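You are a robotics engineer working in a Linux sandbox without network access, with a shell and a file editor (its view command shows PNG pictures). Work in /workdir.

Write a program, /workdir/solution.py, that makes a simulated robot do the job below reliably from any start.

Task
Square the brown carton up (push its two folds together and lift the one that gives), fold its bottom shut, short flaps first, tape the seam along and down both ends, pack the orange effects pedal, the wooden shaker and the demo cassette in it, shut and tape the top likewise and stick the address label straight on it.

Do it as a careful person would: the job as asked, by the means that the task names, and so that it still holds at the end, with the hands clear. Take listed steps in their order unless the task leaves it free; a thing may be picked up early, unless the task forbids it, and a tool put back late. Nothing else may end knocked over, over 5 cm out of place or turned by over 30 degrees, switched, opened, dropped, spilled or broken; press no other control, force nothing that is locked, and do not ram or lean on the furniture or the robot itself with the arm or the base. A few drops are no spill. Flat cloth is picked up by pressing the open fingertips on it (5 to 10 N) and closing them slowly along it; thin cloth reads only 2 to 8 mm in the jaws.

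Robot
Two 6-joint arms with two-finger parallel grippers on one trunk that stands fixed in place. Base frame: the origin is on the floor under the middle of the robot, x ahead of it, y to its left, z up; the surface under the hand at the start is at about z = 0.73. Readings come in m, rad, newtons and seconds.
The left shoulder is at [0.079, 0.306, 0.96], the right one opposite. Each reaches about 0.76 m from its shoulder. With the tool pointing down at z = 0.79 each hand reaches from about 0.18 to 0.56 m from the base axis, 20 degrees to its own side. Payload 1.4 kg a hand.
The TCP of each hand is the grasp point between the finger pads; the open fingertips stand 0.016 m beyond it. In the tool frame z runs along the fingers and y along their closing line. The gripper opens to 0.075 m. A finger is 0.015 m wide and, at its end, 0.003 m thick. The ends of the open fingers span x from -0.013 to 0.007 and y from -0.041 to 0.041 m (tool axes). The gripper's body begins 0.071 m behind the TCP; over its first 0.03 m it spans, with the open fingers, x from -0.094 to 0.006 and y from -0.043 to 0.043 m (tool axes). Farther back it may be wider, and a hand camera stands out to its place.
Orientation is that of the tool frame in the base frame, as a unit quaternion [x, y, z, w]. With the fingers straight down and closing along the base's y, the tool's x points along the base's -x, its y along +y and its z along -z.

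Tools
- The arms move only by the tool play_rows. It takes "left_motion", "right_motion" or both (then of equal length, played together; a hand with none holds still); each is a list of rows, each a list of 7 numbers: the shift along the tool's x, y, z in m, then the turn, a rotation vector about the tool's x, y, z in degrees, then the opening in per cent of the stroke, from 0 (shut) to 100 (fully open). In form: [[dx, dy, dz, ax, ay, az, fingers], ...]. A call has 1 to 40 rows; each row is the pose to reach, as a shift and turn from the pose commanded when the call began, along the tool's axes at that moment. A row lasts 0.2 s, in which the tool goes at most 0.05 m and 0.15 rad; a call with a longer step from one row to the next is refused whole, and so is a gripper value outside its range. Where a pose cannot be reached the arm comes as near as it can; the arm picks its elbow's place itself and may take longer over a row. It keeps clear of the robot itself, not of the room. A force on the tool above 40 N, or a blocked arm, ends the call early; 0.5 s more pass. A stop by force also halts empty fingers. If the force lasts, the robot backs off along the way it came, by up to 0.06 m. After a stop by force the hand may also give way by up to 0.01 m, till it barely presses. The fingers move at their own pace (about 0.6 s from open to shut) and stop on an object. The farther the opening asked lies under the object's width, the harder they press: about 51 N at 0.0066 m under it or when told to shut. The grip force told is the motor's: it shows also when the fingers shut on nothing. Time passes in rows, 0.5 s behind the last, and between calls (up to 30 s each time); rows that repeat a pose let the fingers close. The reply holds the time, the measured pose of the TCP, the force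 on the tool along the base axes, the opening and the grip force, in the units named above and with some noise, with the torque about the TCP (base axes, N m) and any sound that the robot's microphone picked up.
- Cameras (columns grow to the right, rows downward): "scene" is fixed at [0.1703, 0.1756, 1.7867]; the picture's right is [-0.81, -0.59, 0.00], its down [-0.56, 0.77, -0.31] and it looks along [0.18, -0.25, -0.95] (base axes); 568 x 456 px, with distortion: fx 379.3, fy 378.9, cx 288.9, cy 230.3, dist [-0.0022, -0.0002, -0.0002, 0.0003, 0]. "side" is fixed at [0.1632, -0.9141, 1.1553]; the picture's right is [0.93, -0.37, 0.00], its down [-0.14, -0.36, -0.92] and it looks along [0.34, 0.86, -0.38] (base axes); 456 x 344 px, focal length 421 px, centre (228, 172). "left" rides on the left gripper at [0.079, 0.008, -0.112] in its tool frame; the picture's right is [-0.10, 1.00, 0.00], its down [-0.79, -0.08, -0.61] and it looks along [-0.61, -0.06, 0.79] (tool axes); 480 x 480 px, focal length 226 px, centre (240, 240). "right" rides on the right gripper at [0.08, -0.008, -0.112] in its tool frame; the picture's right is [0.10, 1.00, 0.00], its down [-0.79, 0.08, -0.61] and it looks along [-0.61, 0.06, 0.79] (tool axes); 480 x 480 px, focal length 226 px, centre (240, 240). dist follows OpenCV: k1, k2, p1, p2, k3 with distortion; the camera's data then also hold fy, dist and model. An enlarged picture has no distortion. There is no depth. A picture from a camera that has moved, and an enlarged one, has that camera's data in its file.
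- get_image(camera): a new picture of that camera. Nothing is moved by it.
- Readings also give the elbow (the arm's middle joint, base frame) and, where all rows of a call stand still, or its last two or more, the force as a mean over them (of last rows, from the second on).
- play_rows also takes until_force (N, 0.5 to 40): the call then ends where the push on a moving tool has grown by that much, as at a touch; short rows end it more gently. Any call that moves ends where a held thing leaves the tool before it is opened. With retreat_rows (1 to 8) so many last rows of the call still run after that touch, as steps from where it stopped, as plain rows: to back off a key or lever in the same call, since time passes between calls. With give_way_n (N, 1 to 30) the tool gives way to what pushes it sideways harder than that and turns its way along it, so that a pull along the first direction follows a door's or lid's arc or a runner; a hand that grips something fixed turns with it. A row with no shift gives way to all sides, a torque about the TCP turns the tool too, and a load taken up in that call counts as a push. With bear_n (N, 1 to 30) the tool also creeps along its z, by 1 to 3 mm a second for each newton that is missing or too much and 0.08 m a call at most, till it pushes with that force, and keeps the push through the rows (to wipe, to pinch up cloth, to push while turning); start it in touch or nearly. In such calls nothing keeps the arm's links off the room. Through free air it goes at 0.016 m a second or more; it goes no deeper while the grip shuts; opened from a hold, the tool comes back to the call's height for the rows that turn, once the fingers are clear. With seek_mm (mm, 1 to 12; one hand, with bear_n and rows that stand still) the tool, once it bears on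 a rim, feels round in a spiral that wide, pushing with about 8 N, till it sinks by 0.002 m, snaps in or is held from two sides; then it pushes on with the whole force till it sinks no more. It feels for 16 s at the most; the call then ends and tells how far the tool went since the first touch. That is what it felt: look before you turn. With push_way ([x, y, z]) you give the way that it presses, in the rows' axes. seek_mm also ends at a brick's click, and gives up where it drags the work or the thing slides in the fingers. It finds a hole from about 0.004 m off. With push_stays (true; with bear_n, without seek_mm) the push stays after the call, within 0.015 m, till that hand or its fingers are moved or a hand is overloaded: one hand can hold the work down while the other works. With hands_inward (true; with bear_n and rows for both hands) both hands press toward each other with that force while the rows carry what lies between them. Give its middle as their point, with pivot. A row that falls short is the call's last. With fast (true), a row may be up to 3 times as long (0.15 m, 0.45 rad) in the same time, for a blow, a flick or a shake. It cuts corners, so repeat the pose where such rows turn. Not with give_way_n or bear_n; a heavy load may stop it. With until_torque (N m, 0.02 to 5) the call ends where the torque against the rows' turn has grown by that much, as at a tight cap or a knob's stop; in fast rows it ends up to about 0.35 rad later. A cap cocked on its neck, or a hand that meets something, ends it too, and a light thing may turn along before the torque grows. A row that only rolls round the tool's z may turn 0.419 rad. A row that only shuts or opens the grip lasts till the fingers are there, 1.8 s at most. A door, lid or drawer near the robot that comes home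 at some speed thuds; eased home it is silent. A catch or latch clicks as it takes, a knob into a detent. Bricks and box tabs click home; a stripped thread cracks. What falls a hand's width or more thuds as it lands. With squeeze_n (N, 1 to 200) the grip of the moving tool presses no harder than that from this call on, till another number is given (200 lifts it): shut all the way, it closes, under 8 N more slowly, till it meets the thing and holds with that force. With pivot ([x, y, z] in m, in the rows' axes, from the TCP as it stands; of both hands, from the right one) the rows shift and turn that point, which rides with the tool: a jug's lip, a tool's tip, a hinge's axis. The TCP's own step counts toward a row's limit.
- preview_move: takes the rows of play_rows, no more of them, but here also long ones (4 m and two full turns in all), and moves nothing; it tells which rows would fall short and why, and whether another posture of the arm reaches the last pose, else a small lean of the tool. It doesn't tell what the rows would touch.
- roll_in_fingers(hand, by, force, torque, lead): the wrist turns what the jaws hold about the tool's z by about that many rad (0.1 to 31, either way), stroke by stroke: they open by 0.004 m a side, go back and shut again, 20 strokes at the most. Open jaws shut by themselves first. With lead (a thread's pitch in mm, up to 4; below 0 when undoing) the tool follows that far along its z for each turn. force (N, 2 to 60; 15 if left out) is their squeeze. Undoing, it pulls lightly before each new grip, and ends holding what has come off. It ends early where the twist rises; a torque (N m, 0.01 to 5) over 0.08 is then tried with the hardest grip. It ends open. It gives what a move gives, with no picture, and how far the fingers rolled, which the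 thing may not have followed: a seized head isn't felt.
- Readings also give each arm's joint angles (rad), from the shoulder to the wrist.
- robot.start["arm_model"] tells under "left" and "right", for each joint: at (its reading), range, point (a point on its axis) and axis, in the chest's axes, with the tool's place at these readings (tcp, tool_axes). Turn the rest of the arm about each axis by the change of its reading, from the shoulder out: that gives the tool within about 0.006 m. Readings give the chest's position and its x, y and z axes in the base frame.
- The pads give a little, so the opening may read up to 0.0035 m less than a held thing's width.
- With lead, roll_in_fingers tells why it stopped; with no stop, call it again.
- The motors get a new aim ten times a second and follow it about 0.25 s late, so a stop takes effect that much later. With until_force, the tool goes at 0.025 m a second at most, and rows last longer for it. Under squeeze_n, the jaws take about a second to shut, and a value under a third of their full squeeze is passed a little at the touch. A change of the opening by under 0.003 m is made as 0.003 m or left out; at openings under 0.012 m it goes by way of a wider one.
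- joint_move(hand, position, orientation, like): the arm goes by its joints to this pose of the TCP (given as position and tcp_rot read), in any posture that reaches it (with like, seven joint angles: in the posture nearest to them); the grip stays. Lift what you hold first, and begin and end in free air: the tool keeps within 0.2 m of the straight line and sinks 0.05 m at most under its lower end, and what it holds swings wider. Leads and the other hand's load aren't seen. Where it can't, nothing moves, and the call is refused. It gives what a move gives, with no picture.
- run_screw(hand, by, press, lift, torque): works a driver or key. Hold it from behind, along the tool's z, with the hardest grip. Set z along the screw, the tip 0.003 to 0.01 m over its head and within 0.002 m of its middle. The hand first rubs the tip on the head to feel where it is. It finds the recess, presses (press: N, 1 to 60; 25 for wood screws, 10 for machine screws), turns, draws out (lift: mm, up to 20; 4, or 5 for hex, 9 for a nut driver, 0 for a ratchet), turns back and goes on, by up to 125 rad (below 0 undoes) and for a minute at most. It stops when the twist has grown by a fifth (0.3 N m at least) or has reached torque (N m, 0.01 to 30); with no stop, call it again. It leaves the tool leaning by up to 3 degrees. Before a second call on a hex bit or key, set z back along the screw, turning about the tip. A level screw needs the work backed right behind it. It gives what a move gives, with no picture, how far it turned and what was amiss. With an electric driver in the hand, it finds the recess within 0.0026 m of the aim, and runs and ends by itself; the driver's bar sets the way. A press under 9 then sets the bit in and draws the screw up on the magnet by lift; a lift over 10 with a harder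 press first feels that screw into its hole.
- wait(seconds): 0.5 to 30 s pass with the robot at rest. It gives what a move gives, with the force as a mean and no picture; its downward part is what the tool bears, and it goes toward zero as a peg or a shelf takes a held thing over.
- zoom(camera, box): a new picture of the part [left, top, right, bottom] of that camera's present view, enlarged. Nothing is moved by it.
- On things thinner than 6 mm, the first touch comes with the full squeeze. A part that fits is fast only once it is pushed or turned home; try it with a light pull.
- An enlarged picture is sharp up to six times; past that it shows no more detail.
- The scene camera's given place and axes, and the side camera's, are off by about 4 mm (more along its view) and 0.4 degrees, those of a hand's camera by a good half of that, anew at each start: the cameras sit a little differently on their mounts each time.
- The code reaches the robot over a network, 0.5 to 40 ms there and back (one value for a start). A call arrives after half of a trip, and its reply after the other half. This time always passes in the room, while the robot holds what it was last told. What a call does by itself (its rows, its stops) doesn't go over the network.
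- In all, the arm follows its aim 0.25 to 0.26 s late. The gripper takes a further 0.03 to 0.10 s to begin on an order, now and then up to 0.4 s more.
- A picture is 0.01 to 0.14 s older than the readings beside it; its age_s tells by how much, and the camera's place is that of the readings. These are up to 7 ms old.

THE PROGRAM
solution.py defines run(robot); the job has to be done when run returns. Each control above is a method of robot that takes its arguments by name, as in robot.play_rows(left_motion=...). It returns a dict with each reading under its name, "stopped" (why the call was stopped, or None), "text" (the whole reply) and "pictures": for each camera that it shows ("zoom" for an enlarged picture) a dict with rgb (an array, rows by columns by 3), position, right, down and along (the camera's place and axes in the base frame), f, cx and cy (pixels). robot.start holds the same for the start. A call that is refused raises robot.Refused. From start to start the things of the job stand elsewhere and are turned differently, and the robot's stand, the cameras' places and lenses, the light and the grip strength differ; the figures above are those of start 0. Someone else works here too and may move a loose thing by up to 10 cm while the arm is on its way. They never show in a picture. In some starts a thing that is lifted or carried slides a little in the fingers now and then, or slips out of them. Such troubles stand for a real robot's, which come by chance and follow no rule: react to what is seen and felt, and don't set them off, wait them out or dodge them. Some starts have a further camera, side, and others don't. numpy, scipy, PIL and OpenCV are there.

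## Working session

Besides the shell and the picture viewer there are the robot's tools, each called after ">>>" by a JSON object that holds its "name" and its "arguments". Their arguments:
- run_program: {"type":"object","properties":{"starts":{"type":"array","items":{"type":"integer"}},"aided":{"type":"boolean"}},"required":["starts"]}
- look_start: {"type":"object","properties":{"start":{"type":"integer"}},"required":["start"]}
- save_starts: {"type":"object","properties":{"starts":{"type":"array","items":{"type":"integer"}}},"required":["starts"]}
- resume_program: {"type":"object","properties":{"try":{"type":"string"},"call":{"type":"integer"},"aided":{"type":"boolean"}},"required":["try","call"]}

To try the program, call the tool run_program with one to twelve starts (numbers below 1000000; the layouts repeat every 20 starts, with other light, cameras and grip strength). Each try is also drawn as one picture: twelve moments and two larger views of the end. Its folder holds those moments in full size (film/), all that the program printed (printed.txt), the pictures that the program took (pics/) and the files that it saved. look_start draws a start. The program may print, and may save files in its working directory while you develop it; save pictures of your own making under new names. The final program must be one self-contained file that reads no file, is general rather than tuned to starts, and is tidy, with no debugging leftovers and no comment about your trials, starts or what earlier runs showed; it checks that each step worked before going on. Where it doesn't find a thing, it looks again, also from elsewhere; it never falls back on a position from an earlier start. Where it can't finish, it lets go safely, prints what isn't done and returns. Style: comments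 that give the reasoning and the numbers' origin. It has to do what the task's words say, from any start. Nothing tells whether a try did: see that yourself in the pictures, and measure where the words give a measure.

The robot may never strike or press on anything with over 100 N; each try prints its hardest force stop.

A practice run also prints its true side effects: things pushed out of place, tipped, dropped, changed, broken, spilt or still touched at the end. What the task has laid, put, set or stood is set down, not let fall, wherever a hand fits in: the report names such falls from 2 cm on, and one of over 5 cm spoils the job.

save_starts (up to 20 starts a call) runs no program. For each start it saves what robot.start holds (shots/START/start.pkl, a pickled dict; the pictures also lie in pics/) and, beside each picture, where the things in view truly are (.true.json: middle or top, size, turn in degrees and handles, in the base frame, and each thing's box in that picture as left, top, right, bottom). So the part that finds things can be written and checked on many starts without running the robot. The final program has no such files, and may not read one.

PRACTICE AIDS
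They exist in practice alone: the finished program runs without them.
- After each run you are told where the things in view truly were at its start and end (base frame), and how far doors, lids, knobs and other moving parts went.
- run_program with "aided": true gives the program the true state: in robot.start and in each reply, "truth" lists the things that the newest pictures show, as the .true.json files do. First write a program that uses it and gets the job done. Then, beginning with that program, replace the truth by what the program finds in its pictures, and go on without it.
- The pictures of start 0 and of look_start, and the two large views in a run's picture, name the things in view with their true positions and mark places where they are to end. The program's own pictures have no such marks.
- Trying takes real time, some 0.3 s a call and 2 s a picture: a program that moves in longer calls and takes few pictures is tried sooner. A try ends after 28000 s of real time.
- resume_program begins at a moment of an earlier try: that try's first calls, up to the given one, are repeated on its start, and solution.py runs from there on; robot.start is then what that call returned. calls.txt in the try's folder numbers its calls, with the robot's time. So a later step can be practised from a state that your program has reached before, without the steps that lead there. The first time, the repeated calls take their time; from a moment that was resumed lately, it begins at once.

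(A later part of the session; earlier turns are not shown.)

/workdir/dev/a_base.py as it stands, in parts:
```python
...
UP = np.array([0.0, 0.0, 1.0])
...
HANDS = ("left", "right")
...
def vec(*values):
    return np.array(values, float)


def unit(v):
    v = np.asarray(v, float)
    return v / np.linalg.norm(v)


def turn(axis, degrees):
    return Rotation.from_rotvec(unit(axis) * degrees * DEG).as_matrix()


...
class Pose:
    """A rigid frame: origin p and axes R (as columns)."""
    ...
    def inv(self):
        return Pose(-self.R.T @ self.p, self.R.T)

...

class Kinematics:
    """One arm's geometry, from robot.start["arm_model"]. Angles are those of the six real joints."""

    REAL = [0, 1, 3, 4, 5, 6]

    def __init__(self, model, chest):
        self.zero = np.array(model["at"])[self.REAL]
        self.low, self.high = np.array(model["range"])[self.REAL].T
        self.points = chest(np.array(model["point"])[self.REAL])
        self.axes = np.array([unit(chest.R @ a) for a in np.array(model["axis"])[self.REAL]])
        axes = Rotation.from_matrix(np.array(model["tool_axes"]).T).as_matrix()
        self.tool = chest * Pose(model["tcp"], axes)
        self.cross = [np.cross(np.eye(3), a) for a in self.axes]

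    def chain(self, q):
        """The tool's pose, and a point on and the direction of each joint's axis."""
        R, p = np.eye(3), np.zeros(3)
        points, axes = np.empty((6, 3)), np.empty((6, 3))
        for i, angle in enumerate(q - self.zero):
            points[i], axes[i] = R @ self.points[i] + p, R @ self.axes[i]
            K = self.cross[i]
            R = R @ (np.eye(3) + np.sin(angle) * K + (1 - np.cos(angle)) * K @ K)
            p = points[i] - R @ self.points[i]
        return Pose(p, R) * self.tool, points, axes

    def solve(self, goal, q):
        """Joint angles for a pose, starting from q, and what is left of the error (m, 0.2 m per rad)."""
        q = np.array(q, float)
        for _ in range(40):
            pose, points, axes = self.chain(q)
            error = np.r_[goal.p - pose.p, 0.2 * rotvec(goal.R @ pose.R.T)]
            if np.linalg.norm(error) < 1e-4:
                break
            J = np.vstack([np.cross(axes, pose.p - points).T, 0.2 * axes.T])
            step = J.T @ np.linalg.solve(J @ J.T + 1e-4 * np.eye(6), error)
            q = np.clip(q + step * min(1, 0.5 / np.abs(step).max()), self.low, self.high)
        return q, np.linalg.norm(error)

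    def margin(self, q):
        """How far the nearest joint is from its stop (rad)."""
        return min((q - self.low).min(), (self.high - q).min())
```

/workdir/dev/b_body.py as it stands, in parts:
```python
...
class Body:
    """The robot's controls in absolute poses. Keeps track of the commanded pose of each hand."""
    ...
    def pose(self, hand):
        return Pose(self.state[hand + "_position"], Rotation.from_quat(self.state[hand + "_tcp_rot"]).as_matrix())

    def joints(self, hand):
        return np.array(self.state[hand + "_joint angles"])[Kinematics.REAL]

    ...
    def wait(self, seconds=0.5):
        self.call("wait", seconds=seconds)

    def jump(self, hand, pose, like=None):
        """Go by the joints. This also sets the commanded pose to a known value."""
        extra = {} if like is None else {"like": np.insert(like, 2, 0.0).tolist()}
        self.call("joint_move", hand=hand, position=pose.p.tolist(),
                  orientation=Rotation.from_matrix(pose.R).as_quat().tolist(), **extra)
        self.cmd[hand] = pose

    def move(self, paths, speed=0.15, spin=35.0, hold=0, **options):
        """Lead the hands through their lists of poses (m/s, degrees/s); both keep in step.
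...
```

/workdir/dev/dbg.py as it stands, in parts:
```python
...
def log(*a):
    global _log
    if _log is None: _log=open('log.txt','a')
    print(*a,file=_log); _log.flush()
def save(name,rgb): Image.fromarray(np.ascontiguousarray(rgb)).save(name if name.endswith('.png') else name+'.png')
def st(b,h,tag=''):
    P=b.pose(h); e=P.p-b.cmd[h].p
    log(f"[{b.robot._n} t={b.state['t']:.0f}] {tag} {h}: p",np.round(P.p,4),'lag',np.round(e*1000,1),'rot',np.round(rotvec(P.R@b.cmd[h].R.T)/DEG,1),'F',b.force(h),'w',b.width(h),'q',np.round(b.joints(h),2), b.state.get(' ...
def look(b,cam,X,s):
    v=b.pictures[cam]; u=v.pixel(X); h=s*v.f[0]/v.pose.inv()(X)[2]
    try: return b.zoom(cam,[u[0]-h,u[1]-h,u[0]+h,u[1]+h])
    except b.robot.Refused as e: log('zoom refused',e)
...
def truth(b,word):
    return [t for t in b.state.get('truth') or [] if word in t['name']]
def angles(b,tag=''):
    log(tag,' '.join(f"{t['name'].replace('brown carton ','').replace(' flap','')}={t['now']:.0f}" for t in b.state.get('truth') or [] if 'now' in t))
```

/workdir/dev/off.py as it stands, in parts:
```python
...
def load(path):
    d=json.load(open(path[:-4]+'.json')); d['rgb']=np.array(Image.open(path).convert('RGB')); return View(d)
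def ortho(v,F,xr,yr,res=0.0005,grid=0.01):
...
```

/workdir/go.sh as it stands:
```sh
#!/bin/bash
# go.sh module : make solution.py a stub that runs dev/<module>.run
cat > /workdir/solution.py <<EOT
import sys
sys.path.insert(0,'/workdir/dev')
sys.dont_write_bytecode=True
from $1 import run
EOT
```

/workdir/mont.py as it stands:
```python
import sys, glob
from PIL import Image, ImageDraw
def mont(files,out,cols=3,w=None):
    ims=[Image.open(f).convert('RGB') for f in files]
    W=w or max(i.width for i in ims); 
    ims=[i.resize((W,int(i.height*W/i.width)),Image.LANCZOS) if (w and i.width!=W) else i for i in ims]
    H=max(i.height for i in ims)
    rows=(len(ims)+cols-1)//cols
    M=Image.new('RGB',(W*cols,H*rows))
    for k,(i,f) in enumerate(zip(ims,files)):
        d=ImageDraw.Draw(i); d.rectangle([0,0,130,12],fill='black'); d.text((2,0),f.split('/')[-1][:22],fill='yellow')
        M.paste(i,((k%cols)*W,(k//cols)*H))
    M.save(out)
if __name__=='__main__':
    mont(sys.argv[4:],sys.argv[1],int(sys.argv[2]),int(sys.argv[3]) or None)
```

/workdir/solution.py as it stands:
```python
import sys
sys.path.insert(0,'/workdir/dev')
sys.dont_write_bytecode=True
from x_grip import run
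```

```bash
cd /workdir; python3 - <<'EOF'
import re
s=open('dev/a_base.py').read()
i=s.index('class Kinematics')
s=s[:i]+'''class Kinematics:
    """One arm's geometry, read from robot.start["arm_model"], for its six real joints.

    The arm is a yaw joint, three pitch joints in one plane, a wrist yaw and a roll,
    so a pose can be solved in closed form.
    """

    REAL = [0, 1, 3, 4, 5, 6]

    def __init__(self, model, chest):
        self.zero = np.array(model["at"])[self.REAL]
        self.low, self.high = np.array(model["range"])[self.REAL].T
        self.points = chest(np.array(model["point"])[self.REAL])
        self.axes = np.array([unit(chest.R @ a) for a in np.array(model["axis"])[self.REAL]])
        self.tool = chest * Pose(model["tcp"], Rotation.from_matrix(np.array(model["tool_axes"]).T).as_matrix())
        self.cross = [np.cross(np.eye(3), a) for a in self.axes]
        base, shoulder, elbow, pitch, yaw, roll = self.points
        self.base = vec(base[0], base[1], shoulder[2])
        self.mirror = np.sign(self.axes[0, 2])
        self.offset = np.linalg.norm(shoulder - self.base)
        self.upper, self.fore = np.linalg.norm(elbow - shoulder), np.linalg.norm(pitch - elbow)
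        outward = np.cross(self.axes[1], UP)
        self.crank = np.arctan2((pitch - elbow) @ outward, (pitch - elbow)[2]) - self.zero[1] - self.zero[2]
        wrist = roll + self.axes[5] * ((yaw - roll) @ self.axes[5])
        self.link = np.linalg.norm(wrist - pitch)
        self.wrist = self.tool.inv()(wrist)

    def chain(self, q):
        """The tool's pose, and a point on and the direction of each joint's axis."""
        R, p = np.eye(3), np.zeros(3)
        points, axes = np.empty((6, 3)), np.empty((6, 3))
        for i, angle in enumerate(q - self.zero):
            points[i], axes[i] = R @ self.points[i] + p, R @ self.axes[i]
            K = self.cross[i]
            R = R @ (np.eye(3) + np.sin(angle) * K + (1 - np.cos(angle)) * K @ K)
            p = points[i] - R @ self.points[i]
        return Pose(p, R) * self.tool, points, axes

    def solve(self, goal):
        """Joint angles for a pose, and how far the nearest joint is from its stop (rad; below 0: out of reach)."""
        w = goal(self.wrist) - self.base
        radius = np.hypot(w[0], w[1])
        out, side = vec(w[0], w[1], 0) / radius, vec(-w[1], w[0], 0) / radius
        x, _, z = goal.R.T
        pitch = np.arctan2(z @ out, z[2]) % (2 * np.pi)
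        r, h = radius - self.offset - self.link * np.sin(pitch), w[2] - self.link * np.cos(pitch)
        reach = np.hypot(r, h)
        cosine = (reach ** 2 - self.upper ** 2 - self.fore ** 2) / (2 * self.upper * self.fore)
        bend = np.arccos(np.clip(cosine, -1, 1))
        shoulder = np.arctan2(r, h) - np.arctan2(self.fore * np.sin(bend), self.upper + self.fore * np.cos(bend))
        elbow = bend - self.crank
        normal = out * np.cos(pitch) - UP * np.sin(pitch)
        q = vec(self.mirror * np.arctan2(w[1], w[0]), shoulder, elbow, pitch - shoulder - elbow,
                np.arccos(np.clip(self.mirror * (z @ side), -1, 1)),
                self.mirror * np.arctan2(np.cross(normal, x) @ z, normal @ x))
        # A stretched elbow counts as a stop too: 0.3 rad of bend is 6 mm short of full reach.
        stretch = bend - 0.3 if cosine < 1 else -0.3 - 5 * (reach - self.upper - self.fore)
        return q, min((q - self.low).min(), (self.high - q).min(), stretch)
'''
open('dev/a_base.py','w').write(s)
EOF
cat >> dev/off.py <<'EOF'
class Fake:
    def __init__(s,n): s.start=pickle.load(open(f'/workdir/shots/{n}/start.pkl','rb'))
def things(n):
    T={}
    for f in glob.glob(f'/workdir/shots/{n}/pics/*.true.json'):
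        for t in json.load(open(f))['things']: T[t['name']]=t
    return T
EOF
python3 - <<'EOF'
import sys; sys.path.insert(0,'/workdir/dev')
from off import *
b=Body(Fake(4)); rng=np.random.default_rng(0)
for h in HANDS:
    k=b.arm[h]; print(h,k.offset,k.upper,k.fore,k.crank,k.link,k.wrist)
    for i in range(4):
        q=np.array([0,0.3,1.5,0.3,1.57,0])+rng.uniform(-.7,.7,6)
        print(np.round(k.solve(k.chain(q)[0])[0]-q,3))
EOF
```

```text
left 0.019961212388028962 0.26397261221573715 0.25221235100605205 -0.24039878372689083 0.07404936122812394 [-0.044  -0.     -0.1662]
[ 0.  0.  0. -0.  0. -0.]
[-0. -0.  0. -0.  0. -0.]
[-0.  0.  0. -0.  0. -0.]
[-0.  0.  0. -0.  0. -0.]
right 0.019982242116439286 0.2639806621705462 0.25224801287621673 -0.24023019090489695 0.07394241629975254 [-0.044   0.     -0.1663]
[ 0.  0. -0. -0.  0. -0.]
[ 0.  0. -0. -0.  0.  0.]
[ 0.  0. -0. -0.  0. -0.]
[ 0.  0. -0. -0.  0.  0.]
```

```bash
cd /workdir; cat > dev/x_grip.py <<'EOF'
from dbg import *
def run(robot):
    b=Body(robot)
    cam=b.pictures['scene'].pose.p
    p=vec(0.52,-0.1,1.05)
    up=unit(cam-p)
    z=unit(vec(1,0.9,0)-up*(vec(1,0.9,0)@up))
    for name,side in [('top',up),('side',np.cross(up,z))]:
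        P=Pose(p,aim(z,side)); log(b.arm['right'].solve(P))
        b.jump('right',P); b.wait(); st(b,'right')
        for g in (100,0):
            b.move({'right':[g]},hold=4)
            v=look(b,'scene',P(0,0,-0.07),0.13)
            pickle.dump((v,b.pose('right')),open(f'{name}{g}.pkl','wb'))
EOF
python3 - <<'EOF'
import sys; sys.path.insert(0,'/workdir/dev')
from off import *
b=Body(Fake(4))
cam=b.pictures['scene'].pose.p
p=vec(0.52,-0.1,1.05)
up=unit(cam-p)
z=unit(vec(1,0.9,0)-up*(vec(1,0.9,0)@up))
for side in (up,np.cross(up,z)): print(b.arm['right'].solve(Pose(p,aim(z,side))))
EOF
```

```text
(array([ 0.2024,  0.4712,  2.2749, -1.261 ,  1.0075,  2.7414]), np.float64(-0.6819053405241924))
(array([ 0.1492,  0.3188,  2.1799, -1.0167,  0.9545,  1.1762]), np.float64(0.519196430274971))
```

>>> {"name": "run_program", "arguments": {"starts": [4], "aided": true}}

```text
start 4: the program crashed; ended at 0 s after 1 calls; force stops 0; side effects: none; picture: runs/007_start4/film.png
truly, at the start (base frame, m): brown carton middle [0.398, -0.048, 0.732], turned -96.0 degrees; orange effects pedal middle [0.445, 0.14, 0.749], turned 12.0 degrees; brown carton inside top [0.353, -0.043, 0.808], turned -96.0 degrees; wooden shaker middle [0.326, 0.231, 0.748], turned 129.0 degrees; demo cassette middle [0.584, -0.083, 0.765], turned -125.0 degrees; address label middle [0.576, 0.176, 0.805], turned -105.0 degrees; woofer middle [0.365, 0.465, 0.759], turned -90.0 degrees; brass thumb nut middle [0.345, 0.563, 0.737], turned -90.0 degrees; brass thumb nut middle [0.4, 0.563, 0.737], turned -90.0 degrees; woofer ring middle [0.365, 0.345, 0.735], turned -90.0 degrees; red tape gun middle [0.442, -0.421, 0.759], turned 16.0 degrees; brown carton right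 bottom flap middle [0.294, -0.218, 0.734], turned to -0.0 degrees (shut 90.0, open 0.0); brown carton right wall middle [0.378, -0.227, 0.734], turned to 2.0 degrees (shut 90.0, open 0.0); plywood frame middle [0.54, 0.485, 0.742], turned 0.0 degrees; oak parts strip middle [0.375, 0.735, 0.736], turned -90.0 degrees; brown carton back bottom flap middle [0.293, -0.188, 0.741], turned to 0.0 degrees (shut 90.0, open 0.0)
truly, at the end (base frame, m): brown carton middle [0.398, -0.048, 0.732], turned -96.0 degrees; orange effects pedal middle [0.445, 0.14, 0.749], turned 12.0 degrees; brown carton inside top [0.353, -0.043, 0.808], turned -96.0 degrees; wooden shaker middle [0.326, 0.231, 0.748], turned 129.0 degrees; demo cassette middle [0.584, -0.083, 0.765], turned -125.0 degrees; address label middle [0.576, 0.176, 0.805], turned -105.0 degrees; woofer middle [0.365, 0.465, 0.759], turned -90.0 degrees; brass thumb nut middle [0.345, 0.563, 0.737], turned -90.0 degrees; brass thumb nut middle [0.4, 0.563, 0.737], turned -90.0 degrees; woofer ring middle [0.365, 0.345, 0.735], turned -90.0 degrees; red tape gun middle [0.442, -0.421, 0.759], turned 16.0 degrees; brown carton right bottom flap middle [0.294, -0.218, 0.734], turned to -0.0 degrees (shut 90.0, open 0.0); brown carton right wall middle [0.378, -0.227, 0.734], turned to 2.0 degrees (shut 90.0, open 0.0); plywood frame middle [0.54, 0.485, 0.742], turned 0.0 degrees; oak parts strip middle [0.375, 0.735, 0.736], turned -90.0 degrees; brown carton back bottom flap middle [0.293, -0.188, 0.741], turned to 0.0 degrees (shut 90.0, open 0.0)
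truly, parts that move: brown carton right bottom flap turns from 90 (shut) to 0 (open) degrees: -0 at the start, -0 to -0 on the way, -0 at the end; brown carton right wall turns from 90 (shut) to 0 (open) degrees: 2 at the start, 2 to 2 on the way, 2 at the end; brown carton back bottom flap turns from 90 (shut) to 0 (open) degrees: 0 at the start, 0 to 0 on the way, 0 at the end
Traceback (most recent call last):
  File "/workdir/dev/x_grip.py", line 10, in run
    b.jump('right',P); b.wait(); st(b,'right')
    ~~~~~~^^^^^^^^^^^
  File "/workdir/dev/b_body.py", line 81, in jump
    self.call("joint_move", hand=hand, position=pose.p.tolist(),
    ~~~~~~~~~^^^^^^^^^^^^^^^^^^^^^^^^^^^^^^^^^^^^^^^^^^^^^^^^^^^
  File "/workdir/dev/b_body.py", line 53, in call
    reply = getattr(self.robot, name)(**arguments)
Refused: it found no way there; nothing moved
```

```bash
cd /workdir; sed -i "s/('top',up)/('top',-up)/" dev/x_grip.py
```

```text
(no output)
```

>>> {"name": "run_program", "arguments": {"starts": [4], "aided": true}}

```text
start 4: the program ran to its end; ended at 13 s after 12 calls; force stops 0; side effects: none; picture: runs/008_start4/film.png
truly, at the start (base frame, m): brown carton middle [0.398, -0.048, 0.732], turned -96.0 degrees; orange effects pedal middle [0.445, 0.14, 0.749], turned 12.0 degrees; brown carton inside top [0.353, -0.043, 0.808], turned -96.0 degrees; wooden shaker middle [0.326, 0.231, 0.748], turned 129.0 degrees; demo cassette middle [0.584, -0.083, 0.765], turned -125.0 degrees; address label middle [0.576, 0.176, 0.805], turned -105.0 degrees; woofer middle [0.365, 0.465, 0.759], turned -90.0 degrees; brass thumb nut middle [0.345, 0.563, 0.737], turned -90.0 degrees; brass thumb nut middle [0.4, 0.563, 0.737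], turned -90.0 degrees; woofer ring middle [0.365, 0.345, 0.735], turned -90.0 degrees; red tape gun middle [0.442, -0.421, 0.759], turned 16.0 degrees; brown carton right bottom flap middle [0.294, -0.218, 0.734], turned to -0.0 degrees (shut 90.0, open 0.0); brown carton right wall middle [0.378, -0.227, 0.734], turned to 2.0 degrees (shut 90.0, open 0.0); plywood frame middle [0.54, 0.485, 0.742], turned 0.0 degrees; oak parts strip middle [0.375, 0.735, 0.736], turned -90.0 degrees; brown carton back bottom flap middle [0.293, -0.188, 0.741], turned to 0.0 degrees (shut 90.0, open 0.0)
truly, at the end (base frame, m): brown carton middle [0.398, -0.048, 0.732], turned -96.0 degrees; orange effects pedal middle [0.445, 0.14, 0.749], turned 12.0 degrees; brown carton inside top [0.353, -0.043, 0.808], turned -96.0 degrees; wooden shaker middle [0.326, 0.231, 0.748], turned 129.0 degrees; demo cassette middle [0.584, -0.083, 0.765], turned -125.0 degrees; address label middle [0.576, 0.176, 0.805], turned -105.0 degrees; woofer middle [0.365, 0.465, 0.759], turned -90.0 degrees; brass thumb nut middle [0.345, 0.563, 0.737], turned -90.0 degrees; brass thumb nut middle [0.4, 0.563, 0.737], turned -90.0 degrees; woofer ring middle [0.365, 0.345, 0.735], turned -90.0 degrees; brown carton left top flap middle [0.485, -0.027, 0.738], turned to 0.0 degrees (shut 90.0, open 0.0); brown carton front top flap middle [0.486, -0.058, 0.732], turned to 0.0 degrees (shut 90.0, open 0.0); brown carton back top flap middle [0.47, -0.207, 0.741], turned to 0.0 degrees (shut 90.0, open 0.0); brown carton left wall middle [0.401, -0.018, 0.738], turned to 2.0 degrees (shut 90.0, open 0.0); brown carton back wall middle [0.382, -0.197, 0.741], turned to 178.0 degrees (shut 90.0, open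 0.0); plywood frame middle [0.54, 0.485, 0.742], turned 0.0 degrees
truly, parts that move: brown carton right bottom flap turns from 90 (shut) to 0 (open) degrees: -0 at the start, -0 to -0 on the way, -0 at the end; brown carton right wall turns from 90 (shut) to 0 (open) degrees: 2 at the start, 2 to 2 on the way, 2 at the end; brown carton back bottom flap turns from 90 (shut) to 0 (open) degrees: 0 at the start, 0 to 0 on the way, 0 at the end; brown carton left top flap turns from 90 (shut) to 0 (open) degrees: 0 at the start, 0 to 0 on the way, 0 at the end; brown carton front top flap turns from 90 (shut) to 0 (open) degrees: 0 at the start, 0 to 0 on the way, 0 at the end; brown carton back top flap turns from 90 (shut) to 0 (open) degrees: 0 at the start, 0 to 0 on the way, 0 at the end; brown carton left wall turns from 90 (shut) to 0 (open) degrees: 2 at the start, 2 to 2 on the way, 2 at the end; brown carton back wall turns from 90 (shut) to 0 (open) degrees: 178 at the start, 178 to 178 on the way, 178 at the end
```

```bash
cd /workdir; cat runs/008_start4/log.txt; python3 - <<'EOF'
import sys; sys.path.insert(0,'/workdir/dev')
from off import *
rows=[]
for name in ('top','side'):
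    r=[]
    for g in (100,0):
        v,P=pickle.load(open(f'runs/008_start4/{name}{g}.pkl','rb'))
        x,y,z=P.R.T
        if name=='top': F=Pose(P(-0.02,0,0),np.column_stack([z,y,-x]))
        else: F=Pose(P.p,np.column_stack([z,x,y]))
        r.append(ortho(v,F,(-0.21,0.04),(-0.11,0.12),0.0004))
    rows.append(np.hstack(r))
save('v/a.png',(255*(np.vstack(rows)/255.)**0.6).astype(np.uint8))
EOF
```

```text
(array([ 0.2881,  0.1598,  2.2825, -0.9531,  1.0928, -0.4084]), np.float64(0.5828150824198548))
[3 t=3]  right: p [ 0.5206 -0.1013  1.0525] lag [ 0.6 -1.3  2.5] rot [ 0.1 -0.3 -0.3] F [-0.6 -0.1  0.7] w 0.0751 q [ 0.29  0.16  2.28 -0.95  1.1  -0.41] 
(array([ 0.1492,  0.3188,  2.1799, -1.0167,  0.9545,  1.1762]), np.float64(0.519196430274971))
[9 t=8]  right: p [ 0.5184 -0.0997  1.0492] lag [-1.6  0.3 -0.8] rot [-0.4  0.1 -0.2] F [ 1.  -0.6 -0.3] w 0.0 q [ 0.15  0.31  2.19 -1.01  0.96  1.17] 
```

View /workdir/v/a.png

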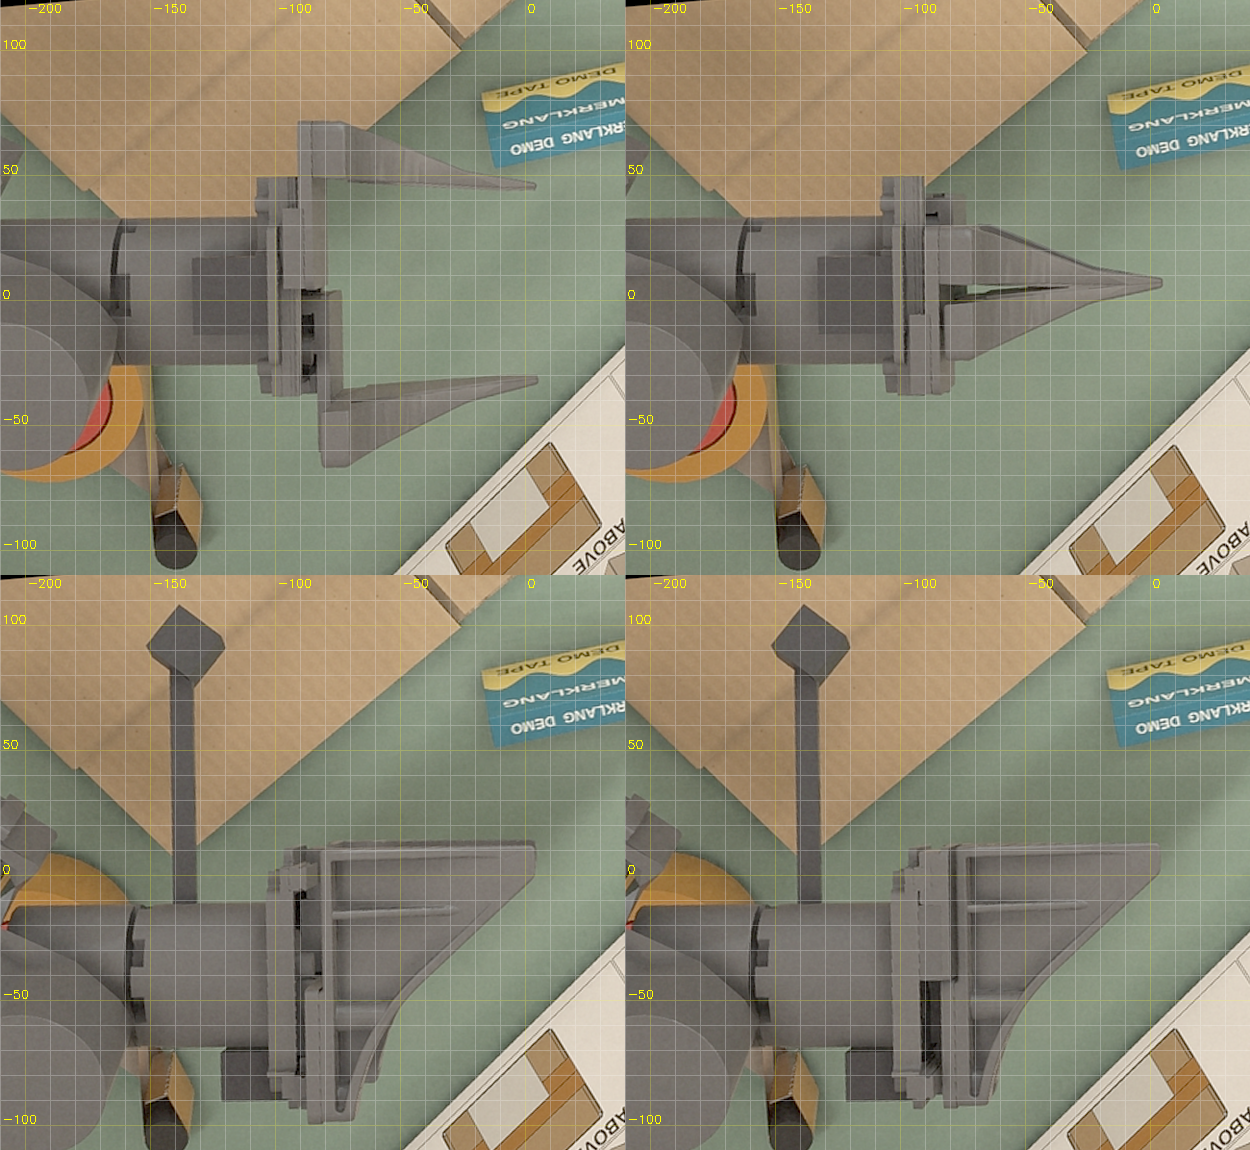

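```bash
cd /workdir
cat > dev/x_sq.py <<'EOF'
from dbg import *
def tip(p,along,side): 
    R=aim(along,side); return Pose(p-0.016*R[:,2],R)
def snap(b,X,tag,s=0.22):
    look(b,'side',X,s); angles(b,tag); log('   ',[(t['centre'],t['yaw'],t['tilt']) for t in truth(b,'brown carton') if t['name']=='brown carton'])
def run(robot):
    b=Body(robot)
    C=Pose([0.375,-0.185,0.73],turn(UP,-90)); u,v,_=C.R.T
    L=lambda x,z: tip(C(x,0,z),u*np.sin(40*DEG)-UP*np.cos(40*DEG),-v)
    Rr=lambda x,z: tip(C(x,0,z),-u*np.sin(45*DEG)-UP*np.cos(45*DEG),-v)
    log(b.arm['left'].solve(L(-0.12,0)),b.arm['right'].solve(Rr(0.27,0)),b.arm['right'].solve(Rr(0.1,0.14)))
    if not hasattr(robot,'joint_move'): return
    b.jump('left',L(-0.12,0.1)); b.jump('right',Rr(0.275,0.1))
    b.move({'left':[0,L(-0.12,0.025)],'right':[0,Rr(0.275,0.025)]},hold=2)
    z={}
    for h,f,x in (('left',L,-0.12),('right',Rr,0.275)):
        st(b,h,'pre')
        b.move({h:f(x,-0.03)},speed=0.02,until_force=4); st(b,h,'touch')
        z[h]=b.pose(h)(0,0,0.016)[2]-0.73
    snap(b,C(0.07,0,0.05),'down')
    b.move({'left':L(-0.105,z['left']+0.001),'right':Rr(0.25,z['right'])},speed=0.03); st(b,'left');st(b,'right')
    snap(b,C(0.07,0,0.05),'pushed')
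    for th in (10,25,45,70,90):
        t=th*DEG
        r=0.143 if th<20 else 0.135
        b.move({'right':Rr(0.105-0.006+r*np.cos(t),z['right']+r*np.sin(t)-0.004)},speed=0.05); st(b,'left');st(b,'right')
        snap(b,C(0.07,0,0.05),f'th{th}')
    b.move({'right':Rr(0.27,0.14)},speed=0.1); b.wait(1)
    snap(b,C(0.07,0,0.05),f'released')
if __name__=='__main__':
    from off import Fake
    import dbg; log=print; run(Fake(9))
EOF
./go.sh x_sq; cd dev; python3 x_sq.py
```

```text
(array([0.6041, 0.9236, 1.6984, 0.0748, 1.0134, 0.7334]), np.float64(0.9784584711748103)) (array([-0.6692,  1.2739,  1.0128,  1.4102,  0.9829, -0.8413]), np.float64(0.12573117304743087)) (array([-0.3073,  0.6041,  1.6478,  1.1835,  0.8312, -0.4219]), np.float64(0.352427117058143))
```

>>> {"name": "run_program", "arguments": {"starts": [9], "aided": true}}

```text
start 9: the program crashed; ended at 1 s after 2 calls; force stops 0; side effects: none; picture: runs/009_start9/film.png
truly, at the start (base frame, m): brown carton middle [0.375, -0.185, 0.732], turned -90.0 degrees; orange effects pedal middle [0.564, -0.095, 0.749], turned -102.0 degrees; brown carton inside top [0.33, -0.185, 0.808], turned -90.0 degrees; wooden shaker middle [0.364, 0.108, 0.748], turned -13.0 degrees; demo cassette middle [0.565, -0.26, 0.765], turned -88.0 degrees; address label middle [0.5, 0.055, 0.805], turned -90.0 degrees; woofer middle [0.315, 0.365, 0.759], turned -90.0 degrees; brass thumb nut middle [0.295, 0.463, 0.737], turned -90.0 degrees; brass thumb nut middle [0.35, 0.463, 0.737], turned -90.0 degrees; woofer ring middle [0.315, 0.245, 0.735], turned -90.0 degrees; plywood frame middle [0.49, 0.385, 0.742], turned 0.0 degrees; brown carton left bottom flap middle [0.29, -0.155,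 0.738], turned to 0.0 degrees (shut 90.0, open 0.0); brown carton front bottom flap middle [0.286, -0.185, 0.732], turned to 0.0 degrees (shut 90.0, open 0.0); brown carton left wall middle [0.375, -0.155, 0.738], turned to 2.0 degrees (shut 90.0, open 0.0); brown carton back bottom flap middle [0.286, -0.335, 0.741], turned to 0.0 degrees (shut 90.0, open 0.0); brown carton back wall middle [0.375, -0.335, 0.741], turned to 178.0 degrees (shut 90.0, open 0.0)
truly, at the end (base frame, m): brown carton middle [0.375, -0.185, 0.732], turned -90.0 degrees; orange effects pedal middle [0.564, -0.095, 0.749], turned -102.0 degrees; brown carton inside top [0.33, -0.185, 0.808], turned -90.0 degrees; wooden shaker middle [0.364, 0.108, 0.748], turned -13.0 degrees; demo cassette middle [0.565, -0.26, 0.765], turned -88.0 degrees; address label middle [0.5, 0.055, 0.805], turned -90.0 degrees; brown carton left wall middle [0.375, -0.155, 0.738], turned to 2.0 degrees (shut 90.0, open 0.0); brown carton left top flap middle [0.46, -0.155, 0.738], turned to 0.0 degrees (shut 90.0, open 0.0); brown carton left bottom flap middle [0.29, -0.155, 0.738], turned to 0.0 degrees (shut 90.0, open 0.0); brown carton front top flap middle [0.464, -0.185, 0.732], turned to 0.0 degrees (shut 90.0, open 0.0); brown carton front bottom flap middle [0.286, -0.185, 0.732], turned to 0.0 degrees (shut 90.0, open 0.0); label feeder middle [0.526, 0.055, 0.767], turned -90.0 degrees; brown carton back wall middle [0.375, -0.335, 0.741], turned to 178.0 degrees (shut 90.0, open 0.0); brown carton back bottom flap middle [0.286, -0.335, 0.741], turned to 0.0 degrees (shut 90.0, open 0.0); brown carton back top flap middle [0.464, -0.335, 0.741], turned to 0.0 degrees (shut 90.0, open 0.0); brown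 carton right bottom flap middle [0.29, -0.365, 0.734], turned to -0.0 degrees (shut 90.0, open 0.0)
truly, parts that move: brown carton left bottom flap turns from 90 (shut) to 0 (open) degrees: 0 at the start, 0 to 0 on the way, 0 at the end; brown carton front bottom flap turns from 90 (shut) to 0 (open) degrees: 0 at the start, 0 to 0 on the way, 0 at the end; brown carton left wall turns from 90 (shut) to 0 (open) degrees: 2 at the start, 2 to 2 on the way, 2 at the end; brown carton back bottom flap turns from 90 (shut) to 0 (open) degrees: 0 at the start, 0 to 0 on the way, 0 at the end; brown carton back wall turns from 90 (shut) to 0 (open) degrees: 178 at the start, 178 to 178 on the way, 178 at the end; brown carton left top flap turns from 90 (shut) to 0 (open) degrees: 0 at the start, 0 to 0 on the way, 0 at the end; brown carton front top flap turns from 90 (shut) to 0 (open) degrees: 0 at the start, 0 to 0 on the way, 0 at the end; brown carton back top flap turns from 90 (shut) to 0 (open) degrees: 0 at the start, 0 to 0 on the way, 0 at the end
Traceback (most recent call last):
  File "/workdir/dev/x_sq.py", line 13, in run
    b.jump('left',L(-0.12,0.1)); b.jump('right',Rr(0.275,0.1))
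                                 ~~~~~~^^^^^^^^^^^^^^^^^^^^^^^
  File "/workdir/dev/b_body.py", line 81, in jump
    self.call("joint_move", hand=hand, position=pose.p.tolist(),
    ~~~~~~~~~^^^^^^^^^^^^^^^^^^^^^^^^^^^^^^^^^^^^^^^^^^^^^^^^^^^
  File "/workdir/dev/b_body.py", line 53, in call
    reply = getattr(self.robot, name)(**arguments)
Refused: it found no way there; nothing moved
```

```bash
cd /workdir; cat > last.sh <<'EOF'
#!/bin/bash
# last.sh [cols] [width]: log of the newest run, and a montage of its pictures in v/a.png
d=$(ls -dt /workdir/runs/*/ | head -1); echo $d; cat $d/log.txt | cut -c1-220
python3 /workdir/mont.py /workdir/v/a.png ${1:-3} ${2:-0} $(ls $d/pics/*.png | grep -v /000_)
EOF
chmod +x last.sh; ./last.sh 4
```

```text
/workdir/runs/009_start9/
(array([0.6041, 0.9236, 1.6984, 0.0748, 1.0134, 0.7334]), np.float64(0.9784584711748103)) (array([-0.6692,  1.2739,  1.0128,  1.4102,  0.9829, -0.8413]), np.float64(0.12573117304743087)) (array([-0.3073,  0.6041,  1.6478Traceback (most recent call last):
  File "/workdir/mont.py", line 15, in <module>
    mont(sys.argv[4:],sys.argv[1],int(sys.argv[2]),int(sys.argv[3]) or None)
    ~~~~^^^^^^^^^^^^^^^^^^^^^^^^^^^^^^^^^^^^^^^^^^^^^^^^^^^^^^^^^^^^^^^^^^^^
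  File "/workdir/mont.py", line 5, in mont
    W=w or max(i.width for i in ims);
           ~~~^^^^^^^^^^^^^^^^^^^^^^
ValueError: max() iterable argument is empty
```

View /workdir/v/a.png

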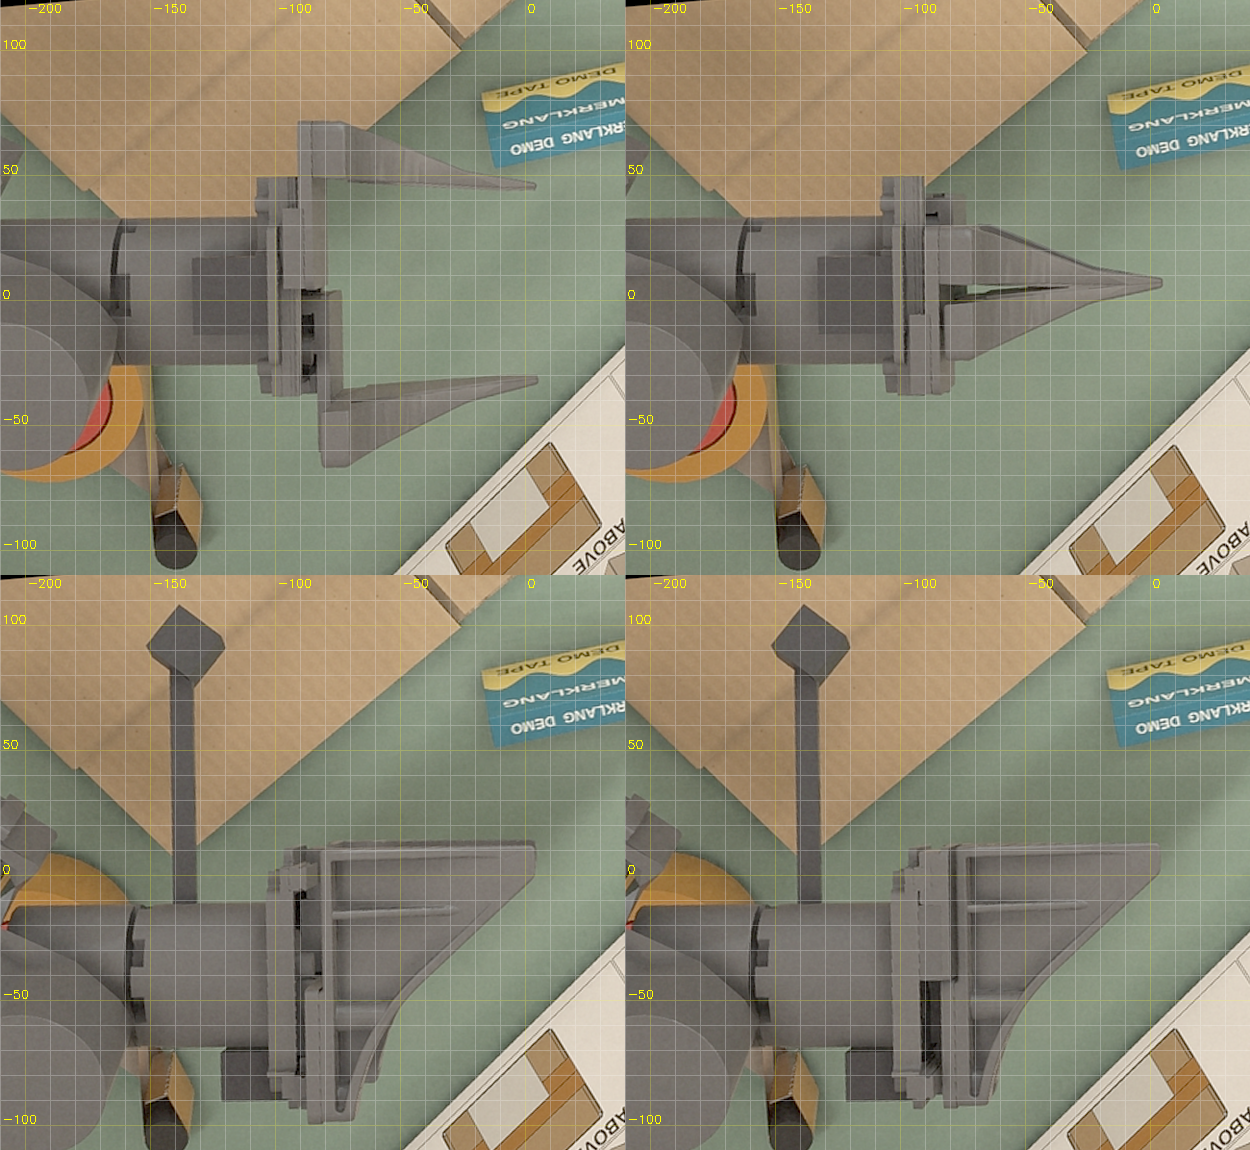

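```bash
cd /workdir; sed -i 's/-u\*np.sin(45\*DEG)-UP\*np.cos(45\*DEG),-v)/-u*0.7-UP*0.7+v*0.3,-v)/; s/b.arm\[.right.\].solve(Rr(0.27,0))/b.arm["right"].solve(Rr(0.275,0.1)),b.arm["right"].solve(Rr(0.27,0.14))/' dev/x_sq.py; cd dev; python3 x_sq.py
```

```text
(array([0.6041, 0.9236, 1.6984, 0.0748, 1.0134, 0.7334]), np.float64(0.9784584711748103)) (array([-0.7657,  0.8494,  1.3821,  1.2768,  0.8109, -0.7909]), np.float64(0.2590838051948159)) (array([-0.757 ,  0.7733,  1.3492,  1.3781,  0.8078, -0.7797]), np.float64(0.15781929489779656)) (array([-0.3684,  0.3421,  2.0218,  0.738 ,  0.744 , -0.2284]), np.float64(0.7091066558566474))
```

>>> {"name": "run_program", "arguments": {"starts": [9], "aided": true}}

```text
start 9: the program ran to its end; ended at 21 s after 21 calls; force stops 0; side effects: none; picture: runs/010_start9/film.png
truly, at the start (base frame, m): brown carton middle [0.375, -0.185, 0.732], turned -90.0 degrees; orange effects pedal middle [0.564, -0.095, 0.749], turned -102.0 degrees; brown carton inside top [0.33, -0.185, 0.808], turned -90.0 degrees; wooden shaker middle [0.364, 0.108, 0.748], turned -13.0 degrees; demo cassette middle [0.565, -0.26, 0.765], turned -88.0 degrees; address label middle [0.5, 0.055, 0.805], turned -90.0 degrees; woofer middle [0.315, 0.365, 0.759], turned -90.0 degrees; brass thumb nut middle [0.295, 0.463, 0.737], turned -90.0 degrees; brass thumb nut middle [0.35, 0.463, 0.737], turned -90.0 degrees; woofer ring middle [0.315, 0.245, 0.735], turned -90.0 degrees; plywood frame middle [0.49, 0.385, 0.742], turned 0.0 degrees; brown carton left bottom flap middle [0.29, -0.155, 0.738], turned to 0.0 degrees (shut 90.0, open 0.0); brown carton front bottom flap middle [0.286, -0.185, 0.732], turned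 to 0.0 degrees (shut 90.0, open 0.0); brown carton left wall middle [0.375, -0.155, 0.738], turned to 2.0 degrees (shut 90.0, open 0.0); brown carton back bottom flap middle [0.286, -0.335, 0.741], turned to 0.0 degrees (shut 90.0, open 0.0); brown carton back wall middle [0.375, -0.335, 0.741], turned to 178.0 degrees (shut 90.0, open 0.0)
truly, at the end (base frame, m): brown carton middle [0.375, -0.185, 0.732], turned -90.0 degrees; orange effects pedal middle [0.564, -0.095, 0.749], turned -102.0 degrees; brown carton inside top [0.33, -0.185, 0.808], turned -90.0 degrees; wooden shaker middle [0.364, 0.108, 0.748], turned -13.0 degrees; demo cassette middle [0.565, -0.26, 0.765], turned -88.0 degrees; address label middle [0.5, 0.055, 0.805], turned -90.0 degrees; brown carton left wall middle [0.375, -0.155, 0.738], turned to 2.0 degrees (shut 90.0, open 0.0); brown carton left top flap middle [0.46, -0.155, 0.738], turned to 0.0 degrees (shut 90.0, open 0.0); brown carton left bottom flap middle [0.29, -0.155, 0.738], turned to 0.0 degrees (shut 90.0, open 0.0); brown carton front top flap middle [0.464, -0.185, 0.732], turned to 0.0 degrees (shut 90.0, open 0.0); brown carton front bottom flap middle [0.286, -0.185, 0.732], turned to 0.0 degrees (shut 90.0, open 0.0); red tape gun middle [0.424, -0.571, 0.759], turned 10.0 degrees; brown carton right wall middle [0.375, -0.365, 0.734], turned to 2.0 degrees (shut 90.0, open 0.0); brown carton back wall middle [0.375, -0.335, 0.741], turned to 178.0 degrees (shut 90.0, open 0.0); label feeder middle [0.526, 0.055, 0.767], turned -90.0 degrees; brown carton right top flap middle [0.46, -0.365, 0.734], turned to -0.0 degrees (shut 90.0, open 0.0)
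truly, parts that move: brown carton left bottom flap turns from 90 (shut) to 0 (open) degrees: 0 at the start, 0 to 0 on the way, 0 at the end; brown carton front bottom flap turns from 90 (shut) to 0 (open) degrees: 0 at the start, 0 to 0 on the way, 0 at the end; brown carton left wall turns from 90 (shut) to 0 (open) degrees: 2 at the start, 2 to 2 on the way, 2 at the end; brown carton back bottom flap turns from 90 (shut) to 0 (open) degrees: 0 at the start, 0 to 0 on the way, 0 at the end; brown carton back wall turns from 90 (shut) to 0 (open) degrees: 178 at the start, 178 to 178 on the way, 178 at the end; brown carton left top flap turns from 90 (shut) to 0 (open) degrees: 0 at the start, 0 to 0 on the way, 0 at the end; brown carton front top flap turns from 90 (shut) to 0 (open) degrees: 0 at the start, 0 to 0 on the way, 0 at the end; brown carton back top flap turns from 90 (shut) to 0 (open) degrees: 0 at the start, 0 to 0 on the way, 0 at the end
```

```bash
cd /workdir; ./last.sh 4 400
```

```text
/workdir/runs/010_start9/
(array([0.6041, 0.9236, 1.6984, 0.0748, 1.0134, 0.7334]), np.float64(0.9784584711748103)) (array([-0.7657,  0.8494,  1.3821,  1.2768,  0.8109, -0.7909]), np.float64(0.2590838051948159)) (array([-0.757 ,  0.7733,  1.3492,
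[4 t=5] pre left: p [ 0.3788 -0.0576  0.7817] lag [ 3.8 -2.9 14.4] rot [-0.9 -1.3 -0.1] F [-2.2  1.3  4.7] w 0.0 q [0.61 0.82 1.7  0.15 1.01 0.73] 
[5 t=6] touch left: p [ 0.3805 -0.0591  0.7828] lag [ 5.5 -4.4 11.6] rot [-1.  -1.6 -0.1] F [ 0.7 -0.8 -0.1] w 0.0 q [0.61 0.83 1.69 0.15 1.01 0.73] stopped in row 3 (left hand): the force on the tool changed by as much 
[5 t=6] pre right: p [ 0.3704 -0.4721  0.7695] lag [ 0.  -1.3  3.7] rot [-0.4 -0.  -0.1] F [-0.9  0.6 -0.4] w 0.0 q [-0.77  0.99  1.43  1.08  0.82 -0.79] stopped in row 3 (left hand): the force on the tool changed by as 
[6 t=8] touch right: p [ 0.3704 -0.4719  0.7569] lag [ 0.  -1.1  0. ] rot [-0.4 -0.  -0.1] F [0.4 0.  0.1] w 0.0 q [-0.77  1.02  1.43  1.05  0.82 -0.79] stopped in row 6 (right hand): the force on the tool changed by as 
down left wall=2 right wall=2 left top=0 left bottom=0 right bottom=-0 back wall=178 right top=-0 front top=0 front bottom=0
    [([0.375, -0.185, 0.732], -90.0, 0)]
[8 t=9]  left: p [ 0.3776 -0.0722  0.7914] lag [ 2.6 -2.5  7.4] rot [-0.9 -1.1 -0.2] F [1.1 0.1 0.1] w 0.0 q [0.63 0.82 1.65 0.18 1.02 0.76] 
[8 t=9]  right: p [ 0.3686 -0.4478  0.7546] lag [-1.8 -2.  -2.2] rot [-0.4  0.3  0.1] F [ 0.5 -1.3 -0.3] w 0.0 q [-0.72  0.96  1.55  0.95  0.81 -0.74] 
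pushed right wall=2 left wall=2 back wall=178 right bottom=-0 left top=0 right top=-0 left bottom=0 back bottom=0 back top=0
    [([0.375, -0.185, 0.732], -90.0, 0)]
[10 t=10]  left: p [ 0.3777 -0.0722  0.7914] lag [ 2.7 -2.5  7.4] rot [-0.9 -1.1 -0.2] F [ 1.  -0.3 -0.7] w 0.0 q [0.63 0.82 1.65 0.18 1.02 0.76] 
[10 t=10]  right: p [ 0.3695 -0.4384  0.774 ] lag [-0.9 -2.7 -3.7] rot [-0.7  0.   0.2] F [ 1.1 -0.7 -0.3] w 0.0 q [-0.7   0.89  1.6   0.95  0.8  -0.71] 
th10 right wall=2 left wall=2 back wall=178 right bottom=-0 right top=-0 left top=0 left bottom=0 back bottom=0 back top=0
    [([0.375, -0.185, 0.732], -90.0, 0)]
[12 t=12]  left: p [ 0.3777 -0.0722  0.7915] lag [ 2.7 -2.5  7.5] rot [-0.9 -1.1 -0.2] F [ 0.8 -0.4  0.4] w 0.0 q [0.63 0.82 1.65 0.18 1.02 0.76] 
[12 t=12]  right: p [ 0.37   -0.4198  0.806 ] lag [-0.4 -2.6 -3.9] rot [-0.8  0.1  0.1] F [ 0.9 -0.9 -0.2] w 0.0 q [-0.67  0.77  1.68  0.96  0.79 -0.66] 
th25 right wall=2 left wall=2 back wall=178 left top=0 right bottom=-0 right top=-0 left bottom=0 back bottom=0 back top=0 front top=0
    [([0.375, -0.185, 0.732], -90.0, 0)]
[14 t=14]  left: p [ 0.3777 -0.0723  0.7916] lag [ 2.7 -2.6  7.6] rot [-0.9 -1.1 -0.2] F [-0.4 -0.3 -0.2] w 0.0 q [0.63 0.82 1.65 0.18 1.02 0.76] 
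[14 t=14]  right: p [ 0.3711 -0.3922  0.8444] lag [ 0.7 -1.9 -3.9] rot [-0.8 -0.   0. ] F [ 0.6 -0.5 -0.4] w 0.0 q [-0.61  0.62  1.75  0.97  0.78 -0.57] 
th45 left wall=2 right wall=2 back wall=178 left top=0 left bottom=0 right bottom=-0 right top=-0 back bottom=0 front top=0 back top=0
    [([0.375, -0.185, 0.732], -90.0, 0)]
[16 t=15]  left: p [ 0.3779 -0.0723  0.7917] lag [ 2.9 -2.6  7.7] rot [-0.9 -1.1 -0.2] F [ 0.6 -0.6  0.1] w 0.0 q [0.63 0.82 1.65 0.18 1.02 0.76] 
[16 t=15]  right: p [ 0.3705 -0.3436  0.8759] lag [ 0.1 -2.6 -3.8] rot [-0.6  0.3 -0.1] F [ 0.3 -1.6  0.3] w 0.0 q [-0.49  0.45  1.88  0.9   0.76 -0.41] 
th70 left wall=2 left top=0 left bottom=0 back wall=178 right wall=2 front top=0 front bottom=0 back bottom=0 back top=0 right bottom=-0
    [([0.375, -0.185, 0.732], -90.0, 0)]
[18 t=17]  left: p [ 0.3779 -0.0723  0.7917] lag [ 2.9 -2.6  7.7] rot [-0.9 -1.1 -0.2] F [ 0.2 -0.6 -0.3] w 0.0 q [0.63 0.82 1.65 0.18 1.02 0.76] 
[18 t=17]  right: p [ 0.3712 -0.2964  0.8857] lag [ 0.8 -1.6 -2.1] rot [-0.6  0.3 -0.1] F [ 0.  -0.6  0.3] w 0.0 q [-0.36  0.33  2.01  0.76  0.76 -0.22] 
th90 left wall=2 left top=0 left bottom=0 front top=0 back wall=178 front bottom=0 right wall=2 back bottom=0 back top=0 right bottom=-0
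    [([0.375, -0.185, 0.732], -90.0, 0)]
released left wall=2 left top=0 left bottom=0 front top=0 front bottom=0 right wall=2 back wall=178 right top=-0
    [([0.375, -0.185, 0.732], -90.0, 0)]
```

```bash
cd /workdir; ls runs/010_start9/film; python3 mont.py v/a.png 2 0 runs/010_start9/pics/*zoom.png; python3 mont.py v/a.png 3 0 $(ls runs/010_start9/pics/*zoom.png | head -2) runs/010_start9/film/04*
```

```text
00_0s.png
01_0s.png
02_6s.png
03_6s.png
04_6s.png
05_12s.png
06_12s.png
07_17s.png
08_17s.png
09_17s.png
10_21s.png
11_21s.png
```

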